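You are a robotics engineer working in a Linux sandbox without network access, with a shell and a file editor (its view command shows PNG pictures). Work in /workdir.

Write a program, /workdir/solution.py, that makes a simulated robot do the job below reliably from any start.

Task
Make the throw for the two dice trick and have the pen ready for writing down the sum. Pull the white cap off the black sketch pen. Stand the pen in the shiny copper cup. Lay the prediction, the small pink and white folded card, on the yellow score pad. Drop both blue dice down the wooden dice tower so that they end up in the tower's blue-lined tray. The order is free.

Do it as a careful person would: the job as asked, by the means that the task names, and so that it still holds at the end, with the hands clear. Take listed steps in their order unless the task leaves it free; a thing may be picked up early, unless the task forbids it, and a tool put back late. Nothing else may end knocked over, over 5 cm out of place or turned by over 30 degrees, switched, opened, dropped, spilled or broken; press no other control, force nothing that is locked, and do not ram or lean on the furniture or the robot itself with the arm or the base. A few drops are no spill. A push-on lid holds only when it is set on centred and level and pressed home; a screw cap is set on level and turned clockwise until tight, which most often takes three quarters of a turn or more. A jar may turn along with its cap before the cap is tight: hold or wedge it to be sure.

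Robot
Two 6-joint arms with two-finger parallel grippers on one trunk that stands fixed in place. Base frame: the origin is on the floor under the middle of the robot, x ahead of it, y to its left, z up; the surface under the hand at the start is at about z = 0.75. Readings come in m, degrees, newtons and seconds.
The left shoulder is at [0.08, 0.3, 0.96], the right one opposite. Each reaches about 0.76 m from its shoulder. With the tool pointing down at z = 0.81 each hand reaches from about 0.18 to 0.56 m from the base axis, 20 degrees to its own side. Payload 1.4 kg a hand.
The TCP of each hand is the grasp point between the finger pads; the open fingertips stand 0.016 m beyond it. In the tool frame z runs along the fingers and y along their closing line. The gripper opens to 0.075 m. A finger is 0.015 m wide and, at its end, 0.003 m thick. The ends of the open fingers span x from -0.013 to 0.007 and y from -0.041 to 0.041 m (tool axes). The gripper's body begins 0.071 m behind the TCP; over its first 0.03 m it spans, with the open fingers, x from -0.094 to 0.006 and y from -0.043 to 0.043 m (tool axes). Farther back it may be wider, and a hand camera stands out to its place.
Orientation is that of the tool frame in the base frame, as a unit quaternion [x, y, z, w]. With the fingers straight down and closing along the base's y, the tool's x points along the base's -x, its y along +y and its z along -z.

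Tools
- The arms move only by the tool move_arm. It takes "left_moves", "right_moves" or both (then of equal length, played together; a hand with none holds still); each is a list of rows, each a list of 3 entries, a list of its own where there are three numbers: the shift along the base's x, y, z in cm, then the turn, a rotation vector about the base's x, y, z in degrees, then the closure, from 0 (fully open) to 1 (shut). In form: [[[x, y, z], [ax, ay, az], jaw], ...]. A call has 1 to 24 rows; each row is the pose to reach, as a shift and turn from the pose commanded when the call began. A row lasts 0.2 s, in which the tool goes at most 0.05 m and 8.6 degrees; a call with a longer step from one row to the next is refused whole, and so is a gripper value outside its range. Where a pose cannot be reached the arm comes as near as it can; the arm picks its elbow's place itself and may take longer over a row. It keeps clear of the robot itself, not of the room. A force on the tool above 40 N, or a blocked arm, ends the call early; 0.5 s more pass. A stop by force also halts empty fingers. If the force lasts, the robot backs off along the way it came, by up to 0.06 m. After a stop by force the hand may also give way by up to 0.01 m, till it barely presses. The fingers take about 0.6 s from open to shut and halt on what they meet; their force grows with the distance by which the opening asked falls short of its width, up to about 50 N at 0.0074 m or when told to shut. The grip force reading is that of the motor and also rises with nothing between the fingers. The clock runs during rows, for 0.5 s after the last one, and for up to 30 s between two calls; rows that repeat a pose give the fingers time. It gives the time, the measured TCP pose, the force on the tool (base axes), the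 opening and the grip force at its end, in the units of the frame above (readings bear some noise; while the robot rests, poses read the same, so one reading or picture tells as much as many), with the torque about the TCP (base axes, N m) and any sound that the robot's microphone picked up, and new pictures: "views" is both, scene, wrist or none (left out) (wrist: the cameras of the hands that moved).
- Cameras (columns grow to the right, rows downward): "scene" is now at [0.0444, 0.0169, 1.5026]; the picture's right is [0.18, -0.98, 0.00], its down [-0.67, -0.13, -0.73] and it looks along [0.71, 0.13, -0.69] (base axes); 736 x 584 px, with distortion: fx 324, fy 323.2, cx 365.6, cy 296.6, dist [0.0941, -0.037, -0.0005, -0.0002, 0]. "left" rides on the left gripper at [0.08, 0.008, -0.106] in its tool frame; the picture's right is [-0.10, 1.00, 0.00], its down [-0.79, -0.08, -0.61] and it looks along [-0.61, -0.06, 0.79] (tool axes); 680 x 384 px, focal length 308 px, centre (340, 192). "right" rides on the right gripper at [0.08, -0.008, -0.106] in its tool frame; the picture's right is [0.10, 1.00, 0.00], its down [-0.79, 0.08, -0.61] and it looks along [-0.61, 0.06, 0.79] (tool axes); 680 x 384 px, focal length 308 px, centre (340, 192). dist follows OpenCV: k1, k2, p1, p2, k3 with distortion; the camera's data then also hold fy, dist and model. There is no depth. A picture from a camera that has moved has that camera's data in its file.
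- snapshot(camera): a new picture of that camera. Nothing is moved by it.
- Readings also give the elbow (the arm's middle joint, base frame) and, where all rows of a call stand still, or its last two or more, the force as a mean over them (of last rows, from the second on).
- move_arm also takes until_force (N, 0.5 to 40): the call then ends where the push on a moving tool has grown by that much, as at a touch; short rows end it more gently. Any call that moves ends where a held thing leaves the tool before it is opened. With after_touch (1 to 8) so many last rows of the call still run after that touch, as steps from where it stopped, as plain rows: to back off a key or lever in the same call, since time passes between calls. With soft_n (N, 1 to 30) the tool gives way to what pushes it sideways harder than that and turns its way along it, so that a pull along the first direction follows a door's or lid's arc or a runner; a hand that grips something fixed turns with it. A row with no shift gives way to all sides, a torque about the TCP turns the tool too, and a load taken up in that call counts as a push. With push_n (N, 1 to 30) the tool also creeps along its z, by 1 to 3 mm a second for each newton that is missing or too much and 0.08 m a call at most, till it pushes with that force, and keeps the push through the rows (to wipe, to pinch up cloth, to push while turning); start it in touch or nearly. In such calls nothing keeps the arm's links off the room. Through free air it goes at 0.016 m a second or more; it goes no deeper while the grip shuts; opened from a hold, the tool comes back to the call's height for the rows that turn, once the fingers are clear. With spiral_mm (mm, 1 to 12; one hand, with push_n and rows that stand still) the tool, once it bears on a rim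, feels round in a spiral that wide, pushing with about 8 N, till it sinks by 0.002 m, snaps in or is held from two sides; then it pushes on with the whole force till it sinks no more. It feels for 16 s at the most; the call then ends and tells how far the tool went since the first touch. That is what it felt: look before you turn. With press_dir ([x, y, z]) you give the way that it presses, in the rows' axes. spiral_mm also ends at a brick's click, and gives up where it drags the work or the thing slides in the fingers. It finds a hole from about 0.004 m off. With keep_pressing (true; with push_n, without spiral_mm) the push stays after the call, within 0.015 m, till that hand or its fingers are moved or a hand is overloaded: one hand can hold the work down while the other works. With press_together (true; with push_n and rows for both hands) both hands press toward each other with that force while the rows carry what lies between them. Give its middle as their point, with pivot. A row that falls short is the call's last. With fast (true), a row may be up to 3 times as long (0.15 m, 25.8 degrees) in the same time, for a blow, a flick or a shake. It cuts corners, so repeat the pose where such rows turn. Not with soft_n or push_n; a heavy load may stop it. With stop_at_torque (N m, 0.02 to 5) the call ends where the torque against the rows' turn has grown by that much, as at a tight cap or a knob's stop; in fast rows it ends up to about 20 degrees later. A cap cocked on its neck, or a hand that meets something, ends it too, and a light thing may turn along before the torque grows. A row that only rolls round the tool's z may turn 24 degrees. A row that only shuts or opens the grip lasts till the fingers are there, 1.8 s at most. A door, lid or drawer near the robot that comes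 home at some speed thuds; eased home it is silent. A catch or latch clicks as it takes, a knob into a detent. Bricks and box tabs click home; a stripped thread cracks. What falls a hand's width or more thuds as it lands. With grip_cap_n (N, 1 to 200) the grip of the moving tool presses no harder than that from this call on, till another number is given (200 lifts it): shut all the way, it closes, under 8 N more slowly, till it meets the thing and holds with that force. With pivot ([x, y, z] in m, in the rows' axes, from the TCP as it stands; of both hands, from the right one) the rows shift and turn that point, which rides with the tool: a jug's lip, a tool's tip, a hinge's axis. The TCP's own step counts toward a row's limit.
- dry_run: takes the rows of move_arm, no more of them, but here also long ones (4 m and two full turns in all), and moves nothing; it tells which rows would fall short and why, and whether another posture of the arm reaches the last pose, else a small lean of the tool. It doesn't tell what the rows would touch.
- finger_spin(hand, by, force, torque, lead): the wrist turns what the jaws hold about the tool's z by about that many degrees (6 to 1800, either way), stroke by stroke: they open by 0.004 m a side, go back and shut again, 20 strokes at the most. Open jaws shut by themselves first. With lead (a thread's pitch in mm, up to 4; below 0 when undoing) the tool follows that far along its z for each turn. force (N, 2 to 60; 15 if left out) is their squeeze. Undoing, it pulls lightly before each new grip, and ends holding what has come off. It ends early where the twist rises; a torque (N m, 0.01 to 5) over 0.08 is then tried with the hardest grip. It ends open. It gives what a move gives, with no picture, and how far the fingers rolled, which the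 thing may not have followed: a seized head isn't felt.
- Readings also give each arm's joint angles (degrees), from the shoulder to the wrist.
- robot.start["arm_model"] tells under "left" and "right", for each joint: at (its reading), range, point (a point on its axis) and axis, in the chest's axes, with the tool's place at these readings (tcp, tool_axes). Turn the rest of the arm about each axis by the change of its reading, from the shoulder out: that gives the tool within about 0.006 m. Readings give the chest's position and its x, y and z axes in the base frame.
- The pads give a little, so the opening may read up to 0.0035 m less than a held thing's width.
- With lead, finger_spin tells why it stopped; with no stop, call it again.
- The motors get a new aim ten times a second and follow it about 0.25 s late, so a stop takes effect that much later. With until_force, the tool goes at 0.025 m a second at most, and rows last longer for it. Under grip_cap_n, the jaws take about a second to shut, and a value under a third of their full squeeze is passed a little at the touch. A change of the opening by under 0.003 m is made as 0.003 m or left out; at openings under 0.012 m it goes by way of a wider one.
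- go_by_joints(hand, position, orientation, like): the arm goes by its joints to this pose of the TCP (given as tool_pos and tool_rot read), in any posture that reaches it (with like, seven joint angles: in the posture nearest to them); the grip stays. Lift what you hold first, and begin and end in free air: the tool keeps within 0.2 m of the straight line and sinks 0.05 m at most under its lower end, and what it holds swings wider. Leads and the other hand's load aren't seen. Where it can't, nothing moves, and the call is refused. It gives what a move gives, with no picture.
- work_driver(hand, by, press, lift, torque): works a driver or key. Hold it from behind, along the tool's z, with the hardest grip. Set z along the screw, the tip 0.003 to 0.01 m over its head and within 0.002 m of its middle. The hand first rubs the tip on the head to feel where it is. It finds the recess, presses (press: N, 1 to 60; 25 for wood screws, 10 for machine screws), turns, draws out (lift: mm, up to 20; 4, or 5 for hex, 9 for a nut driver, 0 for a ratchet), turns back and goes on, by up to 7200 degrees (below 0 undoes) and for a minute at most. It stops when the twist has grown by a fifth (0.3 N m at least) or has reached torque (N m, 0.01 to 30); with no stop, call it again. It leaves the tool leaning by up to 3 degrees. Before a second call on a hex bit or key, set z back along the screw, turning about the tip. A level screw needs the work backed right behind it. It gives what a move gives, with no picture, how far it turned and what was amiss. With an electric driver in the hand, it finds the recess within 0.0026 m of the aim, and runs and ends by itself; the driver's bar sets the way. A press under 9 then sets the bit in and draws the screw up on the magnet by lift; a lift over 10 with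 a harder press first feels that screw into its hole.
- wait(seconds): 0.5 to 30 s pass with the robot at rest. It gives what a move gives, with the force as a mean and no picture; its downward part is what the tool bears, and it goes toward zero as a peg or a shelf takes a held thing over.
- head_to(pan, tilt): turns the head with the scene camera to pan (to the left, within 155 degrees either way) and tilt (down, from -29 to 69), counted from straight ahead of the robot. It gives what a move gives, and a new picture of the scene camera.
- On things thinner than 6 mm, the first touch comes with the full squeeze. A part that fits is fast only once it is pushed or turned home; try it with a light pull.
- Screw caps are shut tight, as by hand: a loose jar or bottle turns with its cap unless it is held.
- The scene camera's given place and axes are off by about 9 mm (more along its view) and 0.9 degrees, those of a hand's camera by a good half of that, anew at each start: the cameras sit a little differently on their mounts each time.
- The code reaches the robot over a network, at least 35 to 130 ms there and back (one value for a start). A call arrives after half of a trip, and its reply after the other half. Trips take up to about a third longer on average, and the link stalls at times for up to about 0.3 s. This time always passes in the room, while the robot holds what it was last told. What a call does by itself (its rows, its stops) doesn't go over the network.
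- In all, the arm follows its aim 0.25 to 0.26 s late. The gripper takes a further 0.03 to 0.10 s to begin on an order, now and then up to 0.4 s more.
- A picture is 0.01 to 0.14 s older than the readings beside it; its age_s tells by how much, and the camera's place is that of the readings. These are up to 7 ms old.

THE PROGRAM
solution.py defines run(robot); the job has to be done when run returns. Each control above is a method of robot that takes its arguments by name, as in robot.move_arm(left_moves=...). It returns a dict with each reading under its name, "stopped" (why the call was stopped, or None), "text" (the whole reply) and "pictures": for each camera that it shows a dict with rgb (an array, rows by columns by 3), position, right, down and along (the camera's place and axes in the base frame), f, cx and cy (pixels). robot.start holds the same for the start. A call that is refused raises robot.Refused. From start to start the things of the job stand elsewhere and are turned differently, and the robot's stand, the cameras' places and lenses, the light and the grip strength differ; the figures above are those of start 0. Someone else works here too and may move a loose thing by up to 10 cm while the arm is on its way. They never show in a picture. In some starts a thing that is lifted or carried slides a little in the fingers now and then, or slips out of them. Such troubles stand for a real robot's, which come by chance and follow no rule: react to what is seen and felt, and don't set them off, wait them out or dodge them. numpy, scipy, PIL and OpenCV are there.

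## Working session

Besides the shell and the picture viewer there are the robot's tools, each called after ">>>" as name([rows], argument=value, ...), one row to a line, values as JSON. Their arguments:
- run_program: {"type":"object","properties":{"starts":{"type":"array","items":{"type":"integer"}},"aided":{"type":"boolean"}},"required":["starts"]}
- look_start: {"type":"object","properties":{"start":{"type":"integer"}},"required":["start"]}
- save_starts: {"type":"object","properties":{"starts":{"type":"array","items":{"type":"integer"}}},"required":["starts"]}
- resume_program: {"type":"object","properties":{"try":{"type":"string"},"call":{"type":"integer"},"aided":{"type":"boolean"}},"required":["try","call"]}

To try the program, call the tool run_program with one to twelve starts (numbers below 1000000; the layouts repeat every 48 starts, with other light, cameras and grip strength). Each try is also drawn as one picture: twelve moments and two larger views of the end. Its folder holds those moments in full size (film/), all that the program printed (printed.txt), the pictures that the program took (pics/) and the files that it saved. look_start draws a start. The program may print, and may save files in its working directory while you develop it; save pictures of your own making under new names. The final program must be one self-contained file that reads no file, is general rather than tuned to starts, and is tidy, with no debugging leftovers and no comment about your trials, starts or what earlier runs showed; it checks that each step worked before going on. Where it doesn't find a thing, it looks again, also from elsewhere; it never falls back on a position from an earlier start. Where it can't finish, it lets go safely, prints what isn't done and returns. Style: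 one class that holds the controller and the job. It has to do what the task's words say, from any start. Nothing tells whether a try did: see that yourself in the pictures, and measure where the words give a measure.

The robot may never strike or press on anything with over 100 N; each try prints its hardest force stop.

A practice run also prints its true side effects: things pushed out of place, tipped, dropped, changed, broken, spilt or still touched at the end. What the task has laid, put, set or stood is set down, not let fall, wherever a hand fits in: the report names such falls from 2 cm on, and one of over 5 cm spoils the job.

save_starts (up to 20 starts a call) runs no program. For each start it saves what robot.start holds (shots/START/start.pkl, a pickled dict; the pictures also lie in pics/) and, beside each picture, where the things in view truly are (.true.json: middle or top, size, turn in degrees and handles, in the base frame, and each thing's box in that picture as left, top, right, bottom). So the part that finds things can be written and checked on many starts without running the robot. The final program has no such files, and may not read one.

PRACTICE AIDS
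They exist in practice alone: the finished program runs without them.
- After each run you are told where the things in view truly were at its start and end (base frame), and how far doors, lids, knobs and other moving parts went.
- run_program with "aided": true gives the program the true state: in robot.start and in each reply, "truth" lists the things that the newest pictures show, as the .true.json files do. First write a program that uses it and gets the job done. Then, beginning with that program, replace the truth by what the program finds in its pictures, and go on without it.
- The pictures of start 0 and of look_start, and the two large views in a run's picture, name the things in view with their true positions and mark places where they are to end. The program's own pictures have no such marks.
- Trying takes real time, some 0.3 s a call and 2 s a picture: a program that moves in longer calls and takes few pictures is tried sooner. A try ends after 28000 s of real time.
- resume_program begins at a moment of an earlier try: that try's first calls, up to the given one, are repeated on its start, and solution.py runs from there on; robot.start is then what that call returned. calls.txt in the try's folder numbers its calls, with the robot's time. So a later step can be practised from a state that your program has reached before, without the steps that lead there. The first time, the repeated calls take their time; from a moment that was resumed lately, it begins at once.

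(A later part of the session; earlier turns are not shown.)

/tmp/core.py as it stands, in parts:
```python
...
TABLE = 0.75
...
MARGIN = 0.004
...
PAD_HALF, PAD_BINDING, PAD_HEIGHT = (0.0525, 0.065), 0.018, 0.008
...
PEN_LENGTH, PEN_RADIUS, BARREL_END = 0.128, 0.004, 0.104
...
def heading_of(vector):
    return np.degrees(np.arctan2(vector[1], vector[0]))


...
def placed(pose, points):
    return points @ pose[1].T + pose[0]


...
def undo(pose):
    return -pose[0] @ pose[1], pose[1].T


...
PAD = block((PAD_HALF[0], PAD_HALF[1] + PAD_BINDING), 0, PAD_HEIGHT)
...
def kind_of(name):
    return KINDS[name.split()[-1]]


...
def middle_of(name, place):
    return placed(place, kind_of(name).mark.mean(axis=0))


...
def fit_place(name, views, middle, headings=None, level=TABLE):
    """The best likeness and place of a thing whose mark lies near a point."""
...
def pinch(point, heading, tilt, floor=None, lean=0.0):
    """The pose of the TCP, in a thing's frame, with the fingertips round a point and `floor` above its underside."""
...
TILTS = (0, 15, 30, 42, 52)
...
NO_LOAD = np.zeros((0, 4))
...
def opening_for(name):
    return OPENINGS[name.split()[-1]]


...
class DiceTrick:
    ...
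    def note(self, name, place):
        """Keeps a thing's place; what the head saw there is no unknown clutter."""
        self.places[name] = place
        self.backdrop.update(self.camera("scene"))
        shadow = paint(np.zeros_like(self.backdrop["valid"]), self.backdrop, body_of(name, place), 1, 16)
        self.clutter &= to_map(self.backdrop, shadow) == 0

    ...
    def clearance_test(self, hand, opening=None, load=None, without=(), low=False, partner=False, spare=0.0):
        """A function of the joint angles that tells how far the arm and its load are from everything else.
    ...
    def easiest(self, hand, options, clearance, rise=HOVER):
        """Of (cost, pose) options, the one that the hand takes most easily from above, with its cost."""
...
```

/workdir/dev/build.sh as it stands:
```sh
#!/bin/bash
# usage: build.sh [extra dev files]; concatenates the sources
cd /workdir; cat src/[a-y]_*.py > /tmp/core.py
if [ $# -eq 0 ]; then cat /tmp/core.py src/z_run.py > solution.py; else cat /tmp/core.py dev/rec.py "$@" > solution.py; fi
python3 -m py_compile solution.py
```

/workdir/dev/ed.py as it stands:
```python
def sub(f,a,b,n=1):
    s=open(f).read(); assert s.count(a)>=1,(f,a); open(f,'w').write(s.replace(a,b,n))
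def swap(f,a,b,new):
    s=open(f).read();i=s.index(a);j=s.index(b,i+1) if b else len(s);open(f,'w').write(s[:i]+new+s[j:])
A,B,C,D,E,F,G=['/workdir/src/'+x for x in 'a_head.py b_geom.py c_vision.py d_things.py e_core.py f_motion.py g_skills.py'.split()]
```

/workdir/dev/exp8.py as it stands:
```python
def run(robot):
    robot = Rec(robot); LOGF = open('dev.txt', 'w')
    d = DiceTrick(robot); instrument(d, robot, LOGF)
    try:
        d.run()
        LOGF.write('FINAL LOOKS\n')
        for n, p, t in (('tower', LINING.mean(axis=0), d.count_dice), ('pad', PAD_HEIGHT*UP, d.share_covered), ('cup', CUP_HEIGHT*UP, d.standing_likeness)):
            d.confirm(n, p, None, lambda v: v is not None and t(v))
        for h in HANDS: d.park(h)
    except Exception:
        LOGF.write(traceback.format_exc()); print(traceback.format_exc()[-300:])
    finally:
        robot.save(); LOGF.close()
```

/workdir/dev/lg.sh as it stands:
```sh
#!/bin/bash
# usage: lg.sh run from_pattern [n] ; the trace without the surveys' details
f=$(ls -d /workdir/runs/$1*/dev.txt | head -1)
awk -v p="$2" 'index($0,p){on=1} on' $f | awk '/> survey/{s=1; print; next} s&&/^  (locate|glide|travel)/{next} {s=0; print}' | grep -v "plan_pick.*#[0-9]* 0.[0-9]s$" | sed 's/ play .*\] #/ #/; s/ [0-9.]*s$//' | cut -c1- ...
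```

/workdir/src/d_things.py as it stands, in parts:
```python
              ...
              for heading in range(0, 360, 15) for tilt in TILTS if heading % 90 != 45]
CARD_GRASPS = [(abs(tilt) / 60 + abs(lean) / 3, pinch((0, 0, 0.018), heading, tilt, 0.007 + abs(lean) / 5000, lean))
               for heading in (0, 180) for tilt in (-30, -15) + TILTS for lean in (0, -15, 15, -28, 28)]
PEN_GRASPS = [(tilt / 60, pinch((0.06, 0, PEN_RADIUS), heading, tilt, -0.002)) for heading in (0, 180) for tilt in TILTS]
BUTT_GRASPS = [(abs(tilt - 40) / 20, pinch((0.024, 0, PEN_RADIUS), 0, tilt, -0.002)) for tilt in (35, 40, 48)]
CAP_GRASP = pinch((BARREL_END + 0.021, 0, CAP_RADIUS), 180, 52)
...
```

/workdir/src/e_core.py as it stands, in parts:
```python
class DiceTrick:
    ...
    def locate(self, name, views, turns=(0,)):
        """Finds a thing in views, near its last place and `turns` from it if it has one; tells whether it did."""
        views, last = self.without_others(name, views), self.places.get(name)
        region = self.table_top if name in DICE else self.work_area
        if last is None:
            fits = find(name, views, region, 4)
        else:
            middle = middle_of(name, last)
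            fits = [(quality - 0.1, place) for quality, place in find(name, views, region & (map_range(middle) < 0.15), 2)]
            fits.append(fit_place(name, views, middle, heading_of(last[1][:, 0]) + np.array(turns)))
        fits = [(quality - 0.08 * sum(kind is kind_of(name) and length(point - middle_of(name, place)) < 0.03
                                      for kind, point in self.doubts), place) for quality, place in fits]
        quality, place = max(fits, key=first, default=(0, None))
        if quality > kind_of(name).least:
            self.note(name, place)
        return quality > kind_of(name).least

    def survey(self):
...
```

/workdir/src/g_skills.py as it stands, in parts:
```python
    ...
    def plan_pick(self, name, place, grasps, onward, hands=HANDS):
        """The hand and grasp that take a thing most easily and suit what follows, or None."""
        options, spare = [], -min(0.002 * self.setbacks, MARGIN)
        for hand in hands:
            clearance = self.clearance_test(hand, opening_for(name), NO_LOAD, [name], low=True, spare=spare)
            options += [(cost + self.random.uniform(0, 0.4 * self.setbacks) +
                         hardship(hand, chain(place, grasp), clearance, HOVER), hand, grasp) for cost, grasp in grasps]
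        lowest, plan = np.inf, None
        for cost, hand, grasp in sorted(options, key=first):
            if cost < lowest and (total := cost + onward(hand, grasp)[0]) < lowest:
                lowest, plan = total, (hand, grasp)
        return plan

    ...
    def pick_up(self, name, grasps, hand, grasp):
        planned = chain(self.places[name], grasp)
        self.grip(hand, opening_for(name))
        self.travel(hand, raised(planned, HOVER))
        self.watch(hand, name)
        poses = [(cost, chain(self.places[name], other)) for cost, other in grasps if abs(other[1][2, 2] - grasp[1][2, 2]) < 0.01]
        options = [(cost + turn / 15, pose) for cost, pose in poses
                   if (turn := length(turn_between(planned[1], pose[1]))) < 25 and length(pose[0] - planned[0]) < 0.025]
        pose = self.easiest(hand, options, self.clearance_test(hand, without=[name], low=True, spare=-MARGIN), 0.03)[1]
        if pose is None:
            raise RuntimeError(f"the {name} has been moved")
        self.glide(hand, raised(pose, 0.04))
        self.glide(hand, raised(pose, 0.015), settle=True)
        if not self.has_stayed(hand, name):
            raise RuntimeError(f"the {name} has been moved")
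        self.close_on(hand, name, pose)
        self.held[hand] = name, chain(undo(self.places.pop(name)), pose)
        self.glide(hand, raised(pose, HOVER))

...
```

```bash
cd /workdir; python3 - <<'E'
exec(open('dev/ed.py').read())
swap(D,'CARD_GRASPS = [','BUTT_GRASPS','''CARD_GRASPS = [(abs(tilt) / 60 + cost, pinch((0, 0, 0.018), heading, tilt, floor, lean))
               for heading in (0, 180) for tilt in (-30, -15) + TILTS
               for cost, floor, lean in ((0, 0.007, 0), (4, 0.014, 0), (5, 0.01, 15), (5, 0.01, -15),
                                         (9, 0.013, 28), (9, 0.013, -28))]
PEN_GRASPS = [(tilt / 60 + 100 * abs(along - 0.06), pinch((along, 0, PEN_RADIUS), heading, tilt, -0.002))
              for along in (0.06, 0.025, 0.095) for heading in (0, 180) for tilt in TILTS]
''')
sub(E,'''        if quality > kind_of(name).least:
            self.note(name, place)
        return quality > kind_of(name).least
''','''        if quality <= kind_of(name).least:
            return False
        if self.is_on_pad(name, place):
            place = fit_place(name, views, middle_of(name, place), [heading_of(place[1][:, 0])], TABLE + PAD_HEIGHT)[1]
        self.note(name, place)
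        return True

    def is_on_pad(self, name, place):
        if name in ("tower", "pad") or "pad" not in self.places:
            return False
        return bool((np.abs(placed(undo(self.places["pad"]), middle_of(name, place))[:2]) < PAD.max(axis=0)[:2]).all())

    def touching(self, name, place):
        """What the hand may come close to when it takes a thing."""
        return [name, "pad"] if self.is_on_pad(name, place) else [name]
''')
sub(G,'''opening_for(name), NO_LOAD, [name], low=True, spare=spare)''','''opening_for(name), NO_LOAD, self.touching(name, place), True, spare=spare)''')
sub(G,'''        pose = self.easiest(hand, options, self.clearance_test(hand, without=[name], low=True, spare=-MARGIN), 0.03)[1]
''','''        clearance = self.clearance_test(hand, without=self.touching(name, self.places[name]), low=True, spare=-MARGIN)
        pose = self.easiest(hand, options, clearance, 0.03)[1]
''')
E
dev/build.sh dev/exp8.py
```

```text
(no output)
```

>>> run_program(starts=[871,24824,96150,3710,203635,12,1509,2418], aided=true)

```text
start 871: the program ran to its end; ended at 425 s after 174 calls; force stops 0; side effects: none; picture: runs/030_start871/film.png
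truly, at the start (base frame, m): black sketch pen middle [0.395, 0.144, 0.755], turned -85.0 degrees; folded card middle [0.513, 0.369, 0.75], turned 49.0 degrees; score pad middle [0.617, 0.191, 0.754], turned -147.0 degrees; blue die middle [0.381, 0.002, 0.759], turned 88.0 degrees; dice tower middle [0.61, -0.076, 0.865], turned -69.0 degrees; blue die middle [0.649, 0.075, 0.759], turned 141.0 degrees; conjuring cup middle [0.326, 0.344, 0.79], turned 88.0 degrees; pen cap middle [0.39, 0.201, 0.755], turned -85.0 degrees; folded card leaf middle [0.518, 0.364, 0.764], turned to 0.3 degrees (shut -50.0, open 120.0); paper drawer middle [0.479, -0.5, 0.643], slid to 0.0 (shut 0.0, open 0.3)
truly, at the end (base frame, m): black sketch pen middle [0.313, 0.323, 0.815], turned -120.0 degrees; copper cup top [0.326, 0.344, 0.754], turned 88.0 degrees; folded card middle [0.61, 0.213, 0.758], turned -6.0 degrees; score pad middle [0.617, 0.191, 0.754], turned -147.0 degrees; blue die middle [0.587, -0.081, 0.765], turned -139.0 degrees; dice tower middle [0.61, -0.076, 0.865], turned -69.0 degrees; blue die middle [0.607, -0.038, 0.765], turned -74.0 degrees; conjuring cup middle [0.326, 0.344, 0.79], turned 88.0 degrees; dice tray middle [0.395, 0.785, 0.769], turned -88.0 degrees
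truly, parts that move: folded card leaf turns from -50 (shut) to 120 (open) degrees: 0.3 at the start, 0.3 to 2.7 on the way, 0.9 at the end; paper drawer slides from 0 (shut) to 300 (open) mm: 0 at the start, 0 to 0 on the way, 0 at the end; card box tongue turns from 0 (shut) to 95 (open) degrees: -7 at the start, -7 to -7 on the way, -7 at the end; card box flap turns from 0 (shut) to 90 (open) degrees: 37 at the start, 37 to 37 on the way, 37 at the end; card box right tab turns from 90 (shut) to 95 (open) degrees: 80 at the start, 80 to 80 on the way, 80 at the end; dice cage turns from 0 (shut) to 180 (open) degrees: 0 at the start, 0 to 0 on the way, 0 at the end; dice drawer slides from 0 (shut) to 300 (open) mm: 0 at the start, 0 to 0 on the way, 0 at the end; number nine tile turns from 0 (shut) to 118 (open) degrees: -0 at the start, -0 to -0 on the way, -0 at the end
Done: both dice down the tower, into its tray
Done: the card on the pad
Done: the cap off the pen and the pen in the cup

start 24824: the program ran to its end; ended at 422 s after 169 calls; force stops 0; side effects: none; picture: runs/030_start24824/film.png
truly, at the start (base frame, m): black sketch pen middle [0.395, 0.094, 0.755], turned -85.0 degrees; copper cup top [0.367, 0.293, 0.754], turned 163.0 degrees; folded card middle [0.511, 0.355, 0.75], turned -120.0 degrees; score pad middle [0.644, 0.109, 0.754], turned 100.0 degrees; blue die middle [0.519, -0.091, 0.759], turned -17.0 degrees; dice tower middle [0.672, -0.285, 0.865], turned -179.0 degrees; blue die middle [0.565, -0.002, 0.759], turned -133.0 degrees; conjuring cup middle [0.367, 0.293, 0.79], turned 163.0 degrees; folded card leaf middle [0.505, 0.358, 0.764], turned to 0.3 degrees (shut -50.0, open 120.0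); pen cap middle [0.39, 0.151, 0.755], turned -85.0 degrees; paper drawer middle [0.479, -0.55, 0.643], slid to 0.0 (shut 0.0, open 0.3); dice drawer middle [0.479, 0.55, 0.643], slid to 0.0 (shut 0.0, open 0.3); white die middle [0.585, 0.645, 0.758], turned -40.0 degrees
truly, at the end (base frame, m): black sketch pen middle [0.366, 0.292, 0.818], turned 101.0 degrees; copper cup top [0.367, 0.293, 0.754], turned 163.0 degrees; folded card middle [0.65, 0.102, 0.758], turned 130.0 degrees; score pad middle [0.644, 0.109, 0.754], turned 100.0 degrees; blue die middle [0.686, -0.217, 0.765], turned -165.0 degrees; dice tower middle [0.672, -0.285, 0.865], turned -179.0 degrees; blue die middle [0.662, -0.238, 0.765], turned 160.0 degrees; dice tray middle [0.395, 0.735, 0.769], turned -88.0 degrees; conjuring cup middle [0.367, 0.293, 0.79], turned 163.0 degrees; dice drawer middle [0.479, 0.55, 0.643], slid to 0.0 (shut 0.0, open 0.3); paper drawer middle [0.479, -0.55, 0.643], slid to 0.0 (shut 0.0, open 0.3)
truly, parts that move: folded card leaf turns from -50 (shut) to 120 (open) degrees: 0.3 at the start, 0.3 to 1.6 on the way, 1 at the end; paper drawer slides from 0 (shut) to 300 (open) mm: 0 at the start, 0 to 0 on the way, 0 at the end; dice drawer slides from 0 (shut) to 300 (open) mm: 0 at the start, 0 to 0 on the way, 0 at the end; card box tongue turns from 0 (shut) to 95 (open) degrees: -7 at the start, -7 to -7 on the way, -7 at the end; card box flap turns from 0 (shut) to 90 (open) degrees: 37 at the start, 37 to 37 on the way, 37 at the end; dice cage turns from 0 (shut) to 180 (open) degrees: 0 at the start, 0 to 0 on the way, 0 at the end; card box right tab turns from 90 (shut) to 95 (open) degrees: 80 at the start, 80 to 80 on the way, 80 at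 the end
Done: both dice down the tower, into its tray
Done: the card on the pad
Done: the cap off the pen and the pen in the cup

start 96150: the program ran to its end; ended at 451 s after 183 calls; force stops 0; side effects: none; picture: runs/030_start96150/film.png
truly, at the start (base frame, m): black sketch pen middle [0.345, 0.094, 0.755], turned -85.0 degrees; copper cup top [0.372, 0.309, 0.754], turned 179.0 degrees; folded card middle [0.454, 0.382, 0.75], turned -36.0 degrees; score pad middle [0.616, 0.179, 0.754], turned -93.0 degrees; blue die middle [0.366, -0.062, 0.759], turned -11.0 degrees; dice tower middle [0.602, -0.287, 0.865], turned 19.0 degrees; blue die middle [0.499, 0.021, 0.759], turned 2.0 degrees; conjuring cup middle [0.372, 0.309, 0.79], turned 179.0 degrees; folded card leaf middle [0.45, 0.376, 0.764], turned to 0.3 degrees (shut -50.0, open 120.0); pen cap middle [0.34, 0.151, 0.755], turned -85.0 degrees; dice drawer middle [0.429, 0.55, 0.643], slid to 0.0 (shut 0.0, open 0.3); white die middle [0.535, 0.645, 0.758], turned -40.0 degrees; card box tongue middle [0.794, -0.236, 0.769], turned to -7.0 degrees (shut 0.0, open 95.0); card box flap middle [0.793, -0.235, 0.758], turned to 37.0 degrees (shut 0.0, open 90.0); card box middle [0.824, -0.277, 0.76], turned -144.0 degrees
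truly, at the end (base frame, m): black sketch pen middle [0.387, 0.29, 0.814], turned 122.0 degrees; copper cup top [0.372, 0.309, 0.754], turned 179.0 degrees; folded card middle [0.603, 0.193, 0.758], turned -5.0 degrees; score pad middle [0.616, 0.179, 0.754], turned -93.0 degrees; blue die middle [0.63, -0.398, 0.765], turned -102.0 degrees; dice tower middle [0.602, -0.287, 0.865], turned 19.0 degrees; blue die middle [0.608, -0.392, 0.765], turned -131.0 degrees; dice tray middle [0.345, 0.735, 0.769], turned -88.0 degrees; conjuring cup middle [0.372, 0.309, 0.79], turned 179.0 degrees; paper drawer middle [0.429, -0.55, 0.643], slid to 0.0 (shut 0.0, open 0.3); dice drawer middle [0.429, 0.55, 0.643], slid to 0.0 (shut 0.0, open 0.3); white die middle [0.5, 0.7, 0.758], turned -78.0 degrees; coin middle [0.46, -0.8, 0.751], turned -90.0 degrees; coin middle [0.485, -0.772, 0.751], turned -10.0 degrees; white die middle [0.535, 0.645, 0.758], turned -40.0 degrees
truly, parts that move: folded card leaf turns from -50 (shut) to 120 (open) degrees: 0.3 at the start, 0.3 to 4.3 on the way, 0.7 at the end; dice drawer slides from 0 (shut) to 300 (open) mm: 0 at the start, 0 to 0 on the way, 0 at the end; card box tongue turns from 0 (shut) to 95 (open) degrees: -7 at the start, -7 to -7 on the way, -7 at the end; card box flap turns from 0 (shut) to 90 (open) degrees: 37 at the start, 37 to 37 on the way, 37 at the end; paper drawer slides from 0 (shut) to 300 (open) mm: 0 at the start, 0 to 0 on the way, 0 at the end
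Done: both dice down the tower, into its tray
Done: the card on the pad
Done: the cap off the pen and the pen in the cup

start 3710: the program ran to its end; ended at 420 s after 174 calls; force stops 0; side effects: none; picture: runs/030_start3710/film.png
truly, at the start (base frame, m): black sketch pen middle [0.395, 0.144, 0.755], turned -85.0 degrees; copper cup top [0.397, 0.401, 0.754], turned 20.0 degrees; folded card middle [0.483, 0.341, 0.75], turned 178.0 degrees; score pad middle [0.602, 0.087, 0.754], turned -97.0 degrees; blue die middle [0.47, 0.052, 0.759], turned -29.0 degrees; dice tower middle [0.635, -0.225, 0.865], turned -177.0 degrees; blue die middle [0.549, -0.046, 0.759], turned -157.0 degrees; conjuring cup middle [0.397, 0.401, 0.79], turned 20.0 degrees; folded card leaf middle [0.484, 0.349, 0.764], turned to 0.3 degrees (shut -50.0, open 120.0); pen cap middle [0.39, 0.201, 0.755], turned -85.0 degrees; paper drawer middle [0.479, -0.5, 0.643], slid to 0.0 (shut 0.0, open 0.3); dice drawer middle [0.479, 0.6, 0.643], slid to 0.0 (shut 0.0, open 0.3)
truly, at the end (base frame, m): black sketch pen middle [0.41, 0.38, 0.814], turned 118.0 degrees; copper cup top [0.397, 0.401, 0.754], turned 20.0 degrees; folded card middle [0.586, 0.078, 0.758], turned 127.0 degrees; score pad middle [0.602, 0.087, 0.754], turned -97.0 degrees; blue die middle [0.646, -0.156, 0.765], turned 75.0 degrees; dice tower middle [0.635, -0.225, 0.865], turned -177.0 degrees; blue die middle [0.611, -0.138, 0.765], turned 38.0 degrees; conjuring cup middle [0.397, 0.401, 0.79], turned 20.0 degrees; dice tray middle [0.395, 0.785, 0.769], turned -88.0 degrees
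truly, parts that move: folded card leaf turns from -50 (shut) to 120 (open) degrees: 0.3 at the start, 0.3 to 5.1 on the way, 0.9 at the end; paper drawer slides from 0 (shut) to 300 (open) mm: 0 at the start, 0 to 0 on the way, 0 at the end; dice drawer slides from 0 (shut) to 300 (open) mm: 0 at the start, 0 to 0 on the way, 0 at the end; card box tongue turns from 0 (shut) to 95 (open) degrees: -7 at the start, -7 to -7 on the way, -7 at the end; card box flap turns from 0 (shut) to 90 (open) degrees: 37 at the start, 37 to 37 on the way, 37 at the end; card box right tab turns from 90 (shut) to 95 (open) degrees: 80 at the start, 80 to 80 on the way, 80 at the end
Done: both dice down the tower, into its tray
Done: the card on the pad
Done: the cap off the pen and the pen in the cup

start 203635: the program ran to its end; ended at 436 s after 176 calls; force stops 0; side effects: none; picture: runs/030_start203635/film.png
truly, at the start (base frame, m): black sketch pen middle [0.345, 0.144, 0.755], turned -85.0 degrees; copper cup top [0.344, 0.302, 0.754], turned 24.0 degrees; folded card middle [0.414, 0.184, 0.75], turned -135.0 degrees; score pad middle [0.549, 0.27, 0.754], turned 8.0 degrees; blue die middle [0.436, 0.105, 0.759], turned 169.0 degrees; dice tower middle [0.537, -0.219, 0.865], turned -174.0 degrees; blue die middle [0.52, 0.061, 0.759], turned 127.0 degrees; conjuring cup middle [0.344, 0.302, 0.79], turned 24.0 degrees; folded card leaf middle [0.409, 0.189, 0.764], turned to 0.3 degrees (shut -50.0, open 120.0); pen cap middle [0.34, 0.201, 0.755], turned -85.0 degrees; paper drawer middle [0.429, -0.5, 0.643], slid to 0.0 (shut 0.0, open 0.3)
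truly, at the end (base frame, m): black sketch pen middle [0.342, 0.303, 0.818], turned -123.0 degrees; copper cup top [0.344, 0.302, 0.754], turned 24.0 degrees; folded card middle [0.534, 0.265, 0.758], turned 73.0 degrees; score pad middle [0.549, 0.27, 0.754], turned 8.0 degrees; blue die middle [0.488, -0.111, 0.765], turned 8.0 degrees; dice tower middle [0.537, -0.219, 0.865], turned -174.0 degrees; blue die middle [0.52, -0.108, 0.765], turned -2.0 degrees; conjuring cup middle [0.344, 0.302, 0.79], turned 24.0 degrees; dice tray middle [0.345, 0.785, 0.769], turned -88.0 degrees; dice drawer middle [0.429, 0.6, 0.643], slid to 0.0 (shut 0.0, open 0.3); coin middle [0.46, -0.75, 0.751], turned -90.0 degrees; paper drawer middle [0.429, -0.5, 0.643], slid to 0.0 (shut 0.0, open 0.3); coin middle [0.485, -0.722, 0.751], turned -10.0 degrees; white die middle [0.5, 0.75, 0.758], turned -78.0 degrees; white die middle [0.535, 0.695, 0.758], turned -40.0 degrees; coin middle [0.472, -0.782, 0.751], turned -50.0 degrees
truly, parts that move: folded card leaf turns from -50 (shut) to 120 (open) degrees: 0.3 at the start, -5.2 to 1.2 on the way, 1.1 at the end; paper drawer slides from 0 (shut) to 300 (open) mm: 0 at the start, 0 to 0 on the way, 0 at the end; dice drawer slides from 0 (shut) to 300 (open) mm: 0 at the start, 0 to 0 on the way, 0 at the end; card box tongue turns from 0 (shut) to 95 (open) degrees: -7 at the start, -7 to -7 on the way, -7 at the end; card box flap turns from 0 (shut) to 90 (open) degrees: 37 at the start, 37 to 37 on the way, 37 at the end; card box right tab turns from 90 (shut) to 95 (open) degrees: 80 at the start, 80 to 80 on the way, 80 at the end
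Done: both dice down the tower, into its tray
Done: the card on the pad
Done: the cap off the pen and the pen in the cup

start 12: the program ran to its end; ended at 417 s after 169 calls; force stops 0; side effects: none; picture: runs/030_start12/film.png
truly, at the start (base frame, m): black sketch pen middle [0.345, 0.094, 0.755], turned -85.0 degrees; folded card middle [0.378, 0.356, 0.75], turned 126.0 degrees; score pad middle [0.549, 0.103, 0.754], turned -80.0 degrees; blue die middle [0.458, -0.128, 0.759], turned -160.0 degrees; dice tower middle [0.467, -0.302, 0.865], turned -60.0 degrees; blue die middle [0.642, -0.134, 0.759], turned -80.0 degrees; folded card leaf middle [0.384, 0.361, 0.764], turned to 0.3 degrees (shut -50.0, open 120.0); conjuring cup middle [0.309, 0.246, 0.79], turned 50.0 degrees; pen cap middle [0.34, 0.151, 0.755], turned -85.0 degrees; dice drawer middle [0.429, 0.55, 0.643], slid to 0.0 (shut 0.0, open 0.3); paper drawer middle [0.429, -0.55, 0.643], slid to 0.0 (shut 0.0, open 0.3); white die middle [0.535, 0.645, 0.758], turned -40.0 degrees
truly, at the end (base frame, m): black sketch pen middle [0.306, 0.246, 0.818], turned -122.0 degrees; copper cup top [0.309, 0.246, 0.754], turned 50.0 degrees; folded card middle [0.526, 0.097, 0.758], turned 102.0 degrees; score pad middle [0.549, 0.103, 0.754], turned -80.0 degrees; blue die middle [0.382, -0.308, 0.765], turned 134.0 degrees; dice tower middle [0.467, -0.302, 0.865], turned -60.0 degrees; blue die middle [0.419, -0.371, 0.765], turned 147.0 degrees; dice tray middle [0.345, 0.735, 0.769], turned -88.0 degrees; conjuring cup middle [0.309, 0.246, 0.79], turned 50.0 degrees; dice drawer middle [0.429, 0.55, 0.643], slid to 0.0 (shut 0.0, open 0.3); paper drawer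 middle [0.429, -0.55, 0.643], slid to 0.0 (shut 0.0, open 0.3); white die middle [0.5, 0.7, 0.758], turned -78.0 degrees; white die middle [0.535, 0.645, 0.758], turned -40.0 degrees; coin middle [0.46, -0.8, 0.751], turned -90.0 degrees
truly, parts that move: folded card leaf turns from -50 (shut) to 120 (open) degrees: 0.3 at the start, 0.3 to 4.1 on the way, 0.6 at the end; dice drawer slides from 0 (shut) to 300 (open) mm: 0 at the start, 0 to 0 on the way, 0 at the end; paper drawer slides from 0 (shut) to 300 (open) mm: 0 at the start, 0 to 0 on the way, 0 at the end; card box tongue turns from 0 (shut) to 95 (open) degrees: -7 at the start, -7 to -7 on the way, -7 at the end; card box flap turns from 0 (shut) to 90 (open) degrees: 37 at the start, 37 to 37 on the way, 37 at the end; card box right tab turns from 90 (shut) to 95 (open) degrees: 80 at the start, 80 to 80 on the way, 80 at the end
Done: both dice down the tower, into its tray
Done: the card on the pad
Done: the cap off the pen and the pen in the cup

start 1509: the program ran to its end; ended at 609 s after 221 calls; force stops 0; side effects: none; picture: runs/030_start1509/film.png
truly, at the start (base frame, m): black sketch pen middle [0.445, 0.094, 0.755], turned -85.0 degrees; copper cup top [0.492, 0.246, 0.754], turned 10.0 degrees; folded card middle [0.595, 0.367, 0.75], turned 120.0 degrees; score pad middle [0.596, 0.048, 0.754], turned -39.0 degrees; blue die middle [0.581, -0.091, 0.759], turned -101.0 degrees; dice tower middle [0.667, -0.31, 0.865], turned 169.0 degrees; blue die middle [0.716, -0.061, 0.759], turned 56.0 degrees; conjuring cup middle [0.492, 0.246, 0.79], turned 10.0 degrees; pen cap middle [0.44, 0.151, 0.755], turned -85.0 degrees; folded card leaf middle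 [0.602, 0.371, 0.764], turned to 0.3 degrees (shut -50.0, open 120.0); paper drawer middle [0.529, -0.55, 0.643], slid to 0.0 (shut 0.0, open 0.3); dice drawer middle [0.529, 0.55, 0.643], slid to 0.0 (shut 0.0, open 0.3); white die middle [0.635, 0.645, 0.758], turned -40.0 degrees
truly, at the end (base frame, m): black sketch pen middle [0.491, 0.248, 0.818], turned 103.0 degrees; folded card middle [0.582, 0.031, 0.758], turned 147.0 degrees; score pad middle [0.596, 0.048, 0.754], turned -39.0 degrees; blue die middle [0.767, -0.223, 0.759], turned -73.0 degrees; dice tower middle [0.667, -0.31, 0.865], turned 169.0 degrees; blue die middle [0.695, -0.288, 0.765], turned -68.0 degrees; dice tray middle [0.445, 0.735, 0.769], turned -88.0 degrees
truly, parts that move: folded card leaf turns from -50 (shut) to 120 (open) degrees: 0.3 at the start, -0.8 to 1.2 on the way, 0.7 at the end; paper drawer slides from 0 (shut) to 300 (open) mm: 0 at the start, 0 to 0 on the way, 0 at the end; dice drawer slides from 0 (shut) to 300 (open) mm: 0 at the start, 0 to 0 on the way, 0 at the end; card box tongue turns from 0 (shut) to 95 (open) degrees: -7 at the start, -7 to -7 on the way, -7 at the end; card box flap turns from 0 (shut) to 90 (open) degrees: 37 at the start, 37 to 37 on the way, 37 at the end; card box right tab turns from 90 (shut) to 95 (open) degrees: 80 at the start, 80 to 80 on the way, 80 at the end; dice cage turns from 0 (shut) to 180 (open) degrees: 0 at the start, 0 to 0 on the way, 0 at the end; number nine tile turns from 0 (shut) to 118 (open) degrees: -0 at the start, -0 to -0 on the way, -0 at the end
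Setback: no hand reaches the second die
Setback: no hand reaches the second die
Setback: no hand reaches the second die
Setback: no hand reaches the first die
Setback: no hand reaches the first die
Setback: no hand reaches the first die
Setback: no hand reaches the first die
Setback: no hand reaches the first die
NOT done: both dice down the tower, into its tray
Done: the card on the pad
Done: the cap off the pen and the pen in the cup

start 2418: the program ran to its end; ended at 573 s after 233 calls; force stops 0; side effects: none; picture: runs/030_start2418/film.png
truly, at the start (base frame, m): black sketch pen middle [0.445, 0.094, 0.755], turned -85.0 degrees; folded card middle [0.569, 0.329, 0.75], turned -149.0 degrees; score pad middle [0.609, 0.18, 0.754], turned -149.0 degrees; blue die middle [0.5, 0.002, 0.759], turned 143.0 degrees; dice tower middle [0.609, -0.184, 0.865], turned -78.0 degrees; blue die middle [0.711, -0.037, 0.759], turned 153.0 degrees; conjuring cup middle [0.415, 0.241, 0.79], turned 13.0 degrees; pen cap middle [0.44, 0.151, 0.755], turned -85.0 degrees; folded card leaf middle [0.566, 0.336, 0.764], turned to 0.3 degrees (shut -50.0, open 120.0); paper drawer middle [0.529, -0.55, 0.643], slid to 0.0 (shut 0.0, open 0.3); dice drawer middle [0.529, 0.55, 0.643], slid to 0.0 (shut 0.0, open 0.3); white die middle [0.635, 0.645, 0.758], turned -40.0 degrees
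truly, at the end (base frame, m): black sketch pen middle [0.413, 0.24, 0.818], turned -119.0 degrees; copper cup top [0.415, 0.241, 0.754], turned 12.0 degrees; folded card middle [0.608, 0.177, 0.758], turned -156.0 degrees; score pad middle [0.609, 0.18, 0.754], turned -149.0 degrees; blue die middle [0.51, -0.188, 0.765], turned -10.0 degrees; dice tower middle [0.609, -0.184, 0.865], turned -78.0 degrees; blue die middle [0.539, -0.171, 0.765], turned -117.0 degrees; dice tray middle [0.445, 0.735, 0.769], turned -88.0 degrees; conjuring cup middle [0.415, 0.241, 0.79], turned 12.0 degrees
truly, parts that move: folded card leaf turns from -50 (shut) to 120 (open) degrees: 0.3 at the start, -1 to 4.9 on the way, 0.7 at the end; paper drawer slides from 0 (shut) to 300 (open) mm: 0 at the start, 0 to 0 on the way, 0 at the end; dice drawer slides from 0 (shut) to 300 (open) mm: 0 at the start, 0 to 0 on the way, 0 at the end; number nine tile turns from 0 (shut) to 118 (open) degrees: -0 at the start, -0 to -0 on the way, -0 at the end; card box flap turns from 0 (shut) to 90 (open) degrees: 37 at the start, 37 to 37 on the way, 37 at the end; card box tongue turns from 0 (shut) to 95 (open) degrees: -7 at the start, -7 to -7 on the way, -7 at the end
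Setback: the card has been moved
Setback: the left hand can't get to the pad
Done: both dice down the tower, into its tray
Done: the card on the pad
Done: the cap off the pen and the pen in the cup
```

```bash
cd /workdir; dev/lg.sh 030_start1509 "> throw_die" 120 | grep -v "hand_view\|need" | head -70; grep -o "heard.*" runs/030_start1509/calls.txt | head; python3 - <<'E'
import pickle
L=pickle.load(open('/workdir/runs/030_start1509/log.pkl','rb'))
for i,(n,k,r) in enumerate(L[:90]):
    h=[l for l in r.get('text','').splitlines() if 'heard' in l]
    if h: print(i,h)
E
```

```text
 > throw_die  #16
  > inspect second die #16
   travel right [527, -109, 876]h21t15 ->  err [-1.2, 0.0, -5.2] F [6.9, 2.8, -0.1] #16
   locate card [view17,view18] -> False [606, 363, 750]h117 q=0.21 #18
   locate second die [view17,view18]  -> True [582, -98, 750]h1 q=0.82 #18
  > pick_up second die [100] right [-2, -6, 18]h75t42 #19
   grip right 0.05 -> 0.0499  #19
   travel right [581, -103, 818]h76t42 ->  err [-0.2, 0.7, 1.8] F [-0.1, 0.5, 1.6] #20
   locate card [view21,view22] -> False [606, 363, 750]h117 q=0.21 #22
   locate second die [view21,view22] [0] -> True [580, -98, 750]h-2 q=0.59 #22
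   glide right [579, -103, 808]h74t42 ->  err [-2.0, -0.2, -3.3] F [5.2, 1.0, -1.2] #23
   glide right [579, -103, 783]h74t42 ->  err [-0.0, -1.2, 0.5] F [-1.5, -0.1, 0.4] #24
   locate second die [view25,view26] [0] -> False [580, -98, 750]h-2 q=0.41 #26
   > close_on right second die [579, -103, 768]h74t42 #27
    glide right [579, -103, 768]h74t42 0.25 ->  err [-0.9, -0.5, 0.7] F [-2.2, 0.1, 1.7] #27
    grip right 0 -> 0.0173  #28
   glide right [579, -103, 818]h74t42 ->  err [-1.3, -0.9, -6.7] F [-0.5, -0.4, -2.1] #29
  > bring_to right tower  #30
   travel right [642, -403, 1023]h-20t50 ->  err [-1.4, 2.1, 1.3] F [0.5, -0.6, 1.7] #30
   locate tower [view31,view32] [0] -> True [658, -316, 750]h171 q=0.75 #32
   glide right [637, -401, 1023]h-20t50 ->  err [-0.5, 2.7, -2.7] F [4.9, -0.3, 1.1] #35
   glide right [637, -401, 985]h-20t50 ->  err [-0.6, 0.5, -2.6] F [-1.4, 0.3, -1.6] #38
   locate tower [view39,view40] [0] -> True [661, -316, 750]h169 q=0.74 #40
  > release right [637, -401, 973]h-20t50 #41
   glide right [637, -401, 973]h-20t50 0.25 ->  err [-1.6, 1.3, -2.7] F [8.1, -0.7, 1.9] #41
   grip right 0.03 -> 0.03  #42
   glide right [637, -401, 1023]h-20t50 ->  err [0.3, 0.6, -0.6] F [-5.3, 0.3, -1.4] #43
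 > survey  #44
 > throw_die  #46
  > inspect first die #46
   travel right [586, -104, 892]h19t30 ->  err [-0.8, -2.7, 2.4] F [-0.1, 0.5, 1.8] #46
   locate first die [view47,view48]  -> True [715, -69, 750]h49 q=0.82 #48
  > pick_up first die [100] right [-6, 4, 16]h-30t52 #49
   grip right 0.05 -> 0.0499  #49
   travel right [709, -72, 816]h19t52 ->  err [0.5, 0.7, 4.8] F [-1.3, 0.0, 1.0] #50
   locate first die [view51,view52] [0] -> True [717, -69, 750]h40 q=0.86 #52
   glide right [710, -72, 806]h25t52 ->  err [0.2, 0.3, 3.6] F [-0.8, 0.3, 1.3] #53
   glide right [710, -72, 781]h25t52 ->  err [-0.7, -0.9, -0.2] F [8.3, 2.8, 0.8] #54
   locate first die [view55,view56] [0] -> True [716, -70, 750]h42 q=0.77 #56
   > close_on right first die [710, -72, 766]h25t52 #57
    glide right [710, -72, 766]h25t52 0.25 ->  err [0.4, 0.3, 4.0] F [-7.9, -2.8, 1.8] #57
    grip right 0 -> 0.0199  #58
   glide right [710, -72, 816]h25t52 ->  err [1.8, -0.6, 1.9] F [15.2, 5.0, -2.7] #59
  > bring_to right tower  #60
   travel right [640, -403, 1023]h-20t50 ->  err [-1.5, 1.0, -1.7] F [-2.7, 1.0, 0.6] #60
   locate tower [view61,view62] [0] -> True [656, -314, 750]h171 q=0.76 #62
   glide right [636, -400, 1023]h-20t50 ->  err [1.0, 0.9, -2.2] F [0.7, -0.1, -2.1] #65
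   glide right [636, -400, 985]h-20t50 ->  err [-0.9, 1.6, -1.9] F [0.6, 0.8, -1.5] #68
   locate tower [view69,view70] [0] -> True [661, -315, 750]h168 q=0.75 #70
  > release right [636, -400, 973]h-20t50 #71
   glide right [636, -400, 973]h-20t50 0.25 ->  err [-1.5, -0.5, -2.3] F [1.1, 0.2, 1.0] #71
   grip right 0.03 -> 0.0305  #72
   glide right [636, -400, 1023]h-20t50 ->  err [-0.4, -0.6, -0.5] F [-4.3, 0.6, -2.1] #73
 > survey  #74
 > throw_die  #76
  > inspect second die #76
   travel right [631, -235, 892]h5t30 ->  err [0.6, 0.9, 3.0] F [-15.0, -1.4, -3.1] #76
   locate second die [view77,view78]  -> True [763, -233, 750]h-0 q=0.66 #78
  > shift second die [100]   #79
  > rake second die #79
TROUBLE no hand reaches the second die #78
 > clear_up  #79
 > survey  #80
 > throw_die  #82
  > inspect second die #82
   travel right [628, -235, 892]h5t30 ->  err [-2.1, -3.7, -0.9] F [-3.5, 0.0, 0.6] #83
   locate second die [view84,view85]  -> True [763, -233, 750]h7 q=0.65 #85
  > shift second die [100]   #86
  > rake second die #86
TROUBLE no hand reaches the second die #85
42 ['heard: thud']
```

View /workdir/runs/030_start1509/film.png

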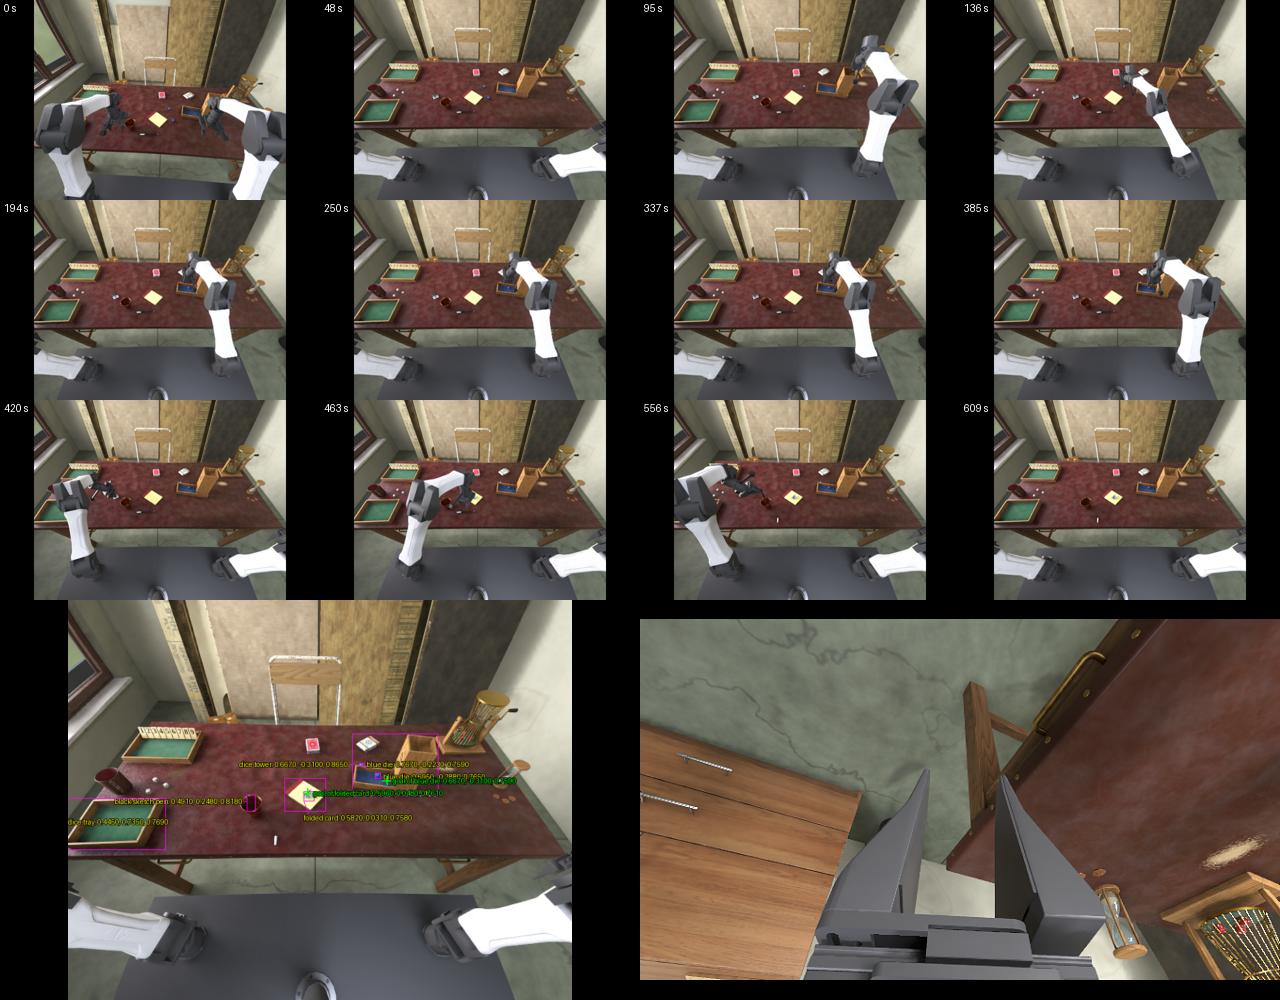

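```bash
cd /workdir; cat dev/t_d2.py; cat dev/exp11.py; ls runs/02[2-6]*/ | head -40 | tr '\n' ' '
```

```text
import sys,glob,json,collections,numpy as np
O=collections.Counter();D=collections.defaultdict(list)
for p in sys.argv[1:]:
  for f in sorted(glob.glob(f'/workdir/runs/{p}*/drops.txt')):
    for l in open(f):
        if l.startswith('{'):
            j=json.loads(l);j['run']=f.split('/')[-2];D[tuple(j['cond'])].append(j)
        else: O[f.split('/')[-2][4:],l.strip()[:50]]+=1
for c in sorted(D):
    E=np.array([j['end'] for j in D[c]]);A=np.array([j['at'] for j in D[c]])
    out=(np.abs(E[:,0])>56)|(np.abs(E[:,1])>135)
    print(c,'n',len(E),'out',out.sum(),'at',A.mean(0).round(),A.std(0).round(),'end y hist',np.histogram(E[~out,1],np.arange(-125,51,25))[0],'floor',(E[:,2]<-100).sum())
    for j,o in zip(D[c],out):
        if o: print('   OUT',j['run'],j['at'],j['end'])
if 'v' in sys.argv: print(dict(O))
import contextlib
_bounds = bounds
def bounds(name, place):
    if name != 'tower': return _bounds(name, place)
    B = lambda c, h: (placed(place, np.array(c)), place[1], np.array(h), 0.0)
    M = SHAFT_MIDDLE
    tray = [B((.054, 0, .012), (.0, .135, .014)), B((-.054, 0, .012), (.0, .135, .014)), B((0, -.133, .012), (.054, .0, .014))]
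    if TRAY_MODE: return [B((0, M, .115), (.044, .044, .113))] + tray
    return [B((0, M, .09), (.046, .046, .09))] + tray + [B((s*.044, M, .114), (.002, .046, .114)) for s in (1, -1)] + [B((0, M+s*.044, .114), (.046, .002, .114)) for s in (1, -1)]
TRAY_MODE = False
GR = [((wrap(h, 90) / 25) ** 2 + t / 60, pinch((0, 0, DIE / 2), h, t, 0.006)) for h in range(0, 360, 15) for t in (0, 20, 38, 52) if h % 90 != 45]
def run(robot):
    raw = robot; d = DiceTrick(robot); F = open('drops.txt', 'w'); rng = np.random.default_rng(start_no() + SEED); h = 'right'
    def tower(r):
        T = [t for t in r['truth'] if 'tower' in t['name']][0]; return lying(T['centre'], T['yaw'])
    dice = lambda r: [(placed(undo(tower(r)), np.array(t['centre'])), t['yaw']) for t in r.get('truth', []) if 'blue die' in t['name']]
    S = dict(n=0, bad=[], fix=np.zeros(3), plans={})
    def fast(goal_pose, first=None, last=None):
        way = d.route(h, solve(h, *goal_pose), .25) or d.route(h, solve(h, *goal_pose), .05)
        if way is None: raise RuntimeError('no way')
        d.follow(h, way + ([] if last is None else [inverse(h, *last)]))
    def drop():
        for _ in range(8):
            c = CONDS[rng.integers(len(CONDS))]
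            mouth = placed(d.places['tower'], np.array(c) / 1e3)
            opts = [(abs(sw)/40 + abs(t-45)/40 + rng.random()/2, (mouth - ax @ PINCH, ax)) for sw, t in product((0, -20, 20, -40, 40), range(20, 91, 10)) for ax in [tool_axes(bearing_from(h, mouth) + sw, t)]]
            pose = d.easiest(h, opts, d.clearance_test(h, .028, NO_LOAD, spare=-.003), .06 if c[2] < 240 else .0)[1]
            if pose is not None: break
        else: raise StopIteration
        up = max(.27 - c[2]/1e3, 0)
        fast(raised(pose, up), last=pose if up else None)
        at = max(dice(d.reading), key=lambda p: p[0][2])[0]; miss = np.array(c)/1e3 - at
        if length(miss) > .03: raise RuntimeError('lost')
        if abs(miss[1]) > .006:
            pose = pose[0] + d.places['tower'][1] @ miss + d.pose(h)[0] - pose[0], pose[1]; d.glide(h, pose); at = max(dice(d.reading), key=lambda p: p[0][2])[0]
        old = [p for p, _ in dice(d.reading) if p[2] < .15]
        del d.held[h]; d.closure[h] = .57
        p, a = forward(h, d.aim[h]); d.send(h, [inverse(h, p + .002*UP, a)]); r = d.reading; tr = []
        for i in range(1):
            new = sorted(dice(r), key=lambda q: -min([length(q[0]-o) for o in old] + [9]))
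            if new: tr.append((new[0][0]*1e3).round().astype(int).tolist())
            r = raw.dry_run(**{h + '_moves': [[[0, 0, 0], [0, 0, 0], .57]]})
        if up: d.glide(h, raised(pose, up), 1)
        else: d.reading = raw.wait(seconds=.6)
        end = max(dice(d.reading), key=lambda q: min([length(q[0]-o) for o in old] + [9]))
        F.write(json.dumps(dict(cond=c, at=(at*1e3).round().tolist(), tr=[[0] + t for t in tr], end=(end[0]*1e3).round().tolist())) + '\n'); F.flush()
        S['n'] += 1
    def take(q):
        global TRAY_MODE
        loc = (np.r_[q[0][:2], q[0][2] - .009], rot_z(q[1]) @ tower(d.reading)[1].T)
        if not -.003 < loc[0][2] < .01 or sum(length(q[0]-b) < .005 for b in S['bad']) > 0: return False
        p = chain(d.places['tower'], loc); p = p[0] + S['fix'], p[1]
        TRAY_MODE = True; OPENINGS['die'] = 0.032
        try:
            cl = d.clearance_test(h, .032, NO_LOAD, low=True)
            pose = d.easiest(h, [(c, chain(p, g)) for c, g in GR], cl, .05)[1]
            if pose is None: return False
            d.closure[h] = .57; fast(raised(pose, .05), last=raised(pose, .02))
            S['bad'].append(q[0]); d.close_on(h, 'first die', pose); S['bad'].pop()
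            d.held[h] = 'first die', chain(undo(p), pose); d.glide(h, raised(pose, .05), 1)
        finally: TRAY_MODE = False
        drop(); return True
    def drag(q):
        global TRAY_MODE
        inside = abs(q[0][0]) < .05 and abs(q[0][1]) < .13
        if q[0][2] < 0 or sum(length(q[0]-b) < .005 for b in S['dr']) > 1: return False
        S['dr'].append(q[0]); top = q[0] + [0, 0, .009 - .004]
        if inside: way = np.array([0, -.055, top[2]]) - top
        else: way = np.array([np.sign(top[0]) * (abs(top[0]) > .05), -1. * (top[1] < -.13), 0]); way = way * .03
        if length(way) < .005: return False
        way *= min(1, .04 / length(way)); T = d.places['tower']; a = placed(T, top - .002 * way / length(way)); v = T[1] @ way
        TRAY_MODE = True
        try:
            cl = d.clearance_test(h, 0., NO_LOAD, low=True, spare=-.003); opts = []
            for hd, t in product(range(-120, 121, 20), (0, 15, 30, 45)):
                ax = tool_axes(hd, t); p = a - ax @ FINGERTIP.mean(axis=0), ax
                opts.append((t/30 + hardship(h, (p[0] + v, ax), cl, .04), p))
            pose = d.easiest(h, opts, cl, .04)[1]
            if pose is None: return False
            d.closure[h] = 1.; fast(raised(pose, .05), last=raised(pose, .02))
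            for st in (pose, (pose[0] + v, pose[1]), raised((pose[0] + v, pose[1]), .05)): d.glide(h, st, .3 if st is pose else .5)
        finally: TRAY_MODE = False
        F.write('drag\n'); return True
    S['dr'] = []
    def go():
        Q = sorted(dice(d.reading), key=lambda q: abs(q[0][0]) * 2 + abs(q[0][1] + .06))
        if not any(take(q) for q in Q) and not any(drag(q) for q in Q): raise StopIteration
    try:
        d.prepare(); d.survey()
        for name in DICE: d.places.pop(name, None)
        d.inspect('tower'); d.go_to_see(h, placed(d.places['tower'], LINING.mean(axis=0))); d.watch(h, 'tower'); d.park(h); d.park('left')
        d.reading = raw.head_to(pan=0, tilt=55); T0 = tower(d.reading); P0 = d.places['tower']
        for step in range(NMAX):
            d.places['tower'] = chain(P0, chain(undo(T0), tower(d.reading)))
            with contextlib.redirect_stdout(F):
                if not d.attempt(go): d.held = {}; d.recover()
            if d.setbacks > 12: break
            d.past_setbacks[0] += d.setbacks; d.setbacks = 0
            if d.past_setbacks[0] > 20: break
            F.flush()
    except StopIteration: pass
    except Exception: print(traceback.format_exc()[-400:])
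    print(S['n'], 'drops'); raw.head_to(pan=150, tilt=-25)
CONDS = [(0, 88, 216), (0, 88, 216), (0, 84, 204)]; SEED = 0; NMAX = 50
runs/022_start105/: calls.txt drops.txt film film.png pics printed.txt solution.py  runs/022_start53/: calls.txt drops.txt film film.png pics printed.txt solution.py  runs/023_start0/: calls.txt drops.txt film film.png pics printed.txt solution.py  runs/023_start101/: calls.txt drops.txt film film.png pics printed.txt solution.py  runs/023_start105/: calls.txt drops.txt film 
```

```bash
cd /workdir; python3 dev/t_d2.py 01 02 | cut -c1-170
```

```text
(0, 55, 218) n 2 out 0 at [  0.  52. 215.] [0. 6. 5.] end y hist [0 0 0 1 1 0 0] floor 0
(0, 55, 250) n 1 out 0 at [  1.  52. 249.] [0. 0. 0.] end y hist [0 0 0 1 0 0 0] floor 0
(0, 58, 216) n 13 out 1 at [  1.  56. 215.] [2. 3. 2.] end y hist [4 2 4 1 0 1 0] floor 0
   OUT 023_start57 [0.0, 57.0, 215.0] [-85.0, -349.0, 9.0]
(0, 60, 255) n 6 out 1 at [ -0.  60. 254.] [3. 1. 2.] end y hist [2 2 1 0 0 0 0] floor 1
   OUT 024_start10 [6.0, 58.0, 254.0] [333.0, -1032.0, -741.0]
(0, 60, 300) n 8 out 1 at [ -0.  60. 298.] [1. 1. 3.] end y hist [1 2 2 0 1 1 0] floor 1
   OUT 024_start12 [-0.0, 59.0, 300.0] [102.0, -1035.0, -741.0]
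(0, 60, 340) n 7 out 0 at [  0.  60. 339.] [1. 1. 2.] end y hist [2 1 1 2 1 0 0] floor 0
(0, 72, 216) n 15 out 2 at [  1.  70. 215.] [2. 2. 2.] end y hist [2 1 5 2 2 0 1] floor 0
   OUT 023_start53 [-0.0, 73.0, 216.0] [-18.0, -220.0, 9.0]
   OUT 023_start57 [2.0, 71.0, 217.0] [59.0, -318.0, 9.0]
(0, 79, 218) n 1 out 0 at [  0.  77. 222.] [0. 0. 0.] end y hist [0 0 0 0 1 0 0] floor 0
(0, 84, 204) n 15 out 1 at [  3.  84. 201.] [2. 2. 4.] end y hist [2 2 3 2 2 2 1] floor 1
   OUT 025_start60 [-1.0, 87.0, 206.0] [-367.0, -586.0, -741.0]
(0, 88, 216) n 112 out 4 at [  0.  87. 220.] [2. 3. 8.] end y hist [16 36 20 19 10  6  1] floor 0
   OUT 025_start149 [-2.0, 86.0, 223.0] [131.0, -123.0, 9.0]
   OUT 025_start149 [-1.0, 89.0, 224.0] [103.0, -277.0, 9.0]
   OUT 025_start149 [-2.0, 87.0, 233.0] [152.0, -142.0, 9.0]
   OUT 025_start149 [1.0, 84.0, 221.0] [-151.0, -208.0, 9.0]
(0, 101, 216) n 29 out 3 at [ -0.  98. 215.] [2. 3. 3.] end y hist [8 7 7 2 1 1 0] floor 2
   OUT 023_start0 [1.0, 102.0, 216.0] [269.0, -820.0, -741.0]
   OUT 023_start101 [1.0, 91.0, 219.0] [27.0, -255.0, 9.0]
   OUT 023_start57 [-0.0, 100.0, 215.0] [1066.0, -1428.0, -741.0]
(0, 103, 218) n 1 out 0 at [ -3. 101. 221.] [0. 0. 0.] end y hist [0 0 0 0 0 1 0] floor 0
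(0, 103, 250) n 3 out 0 at [  3.  98. 250.] [2. 3. 4.] end y hist [0 1 1 0 0 1 0] floor 0
```

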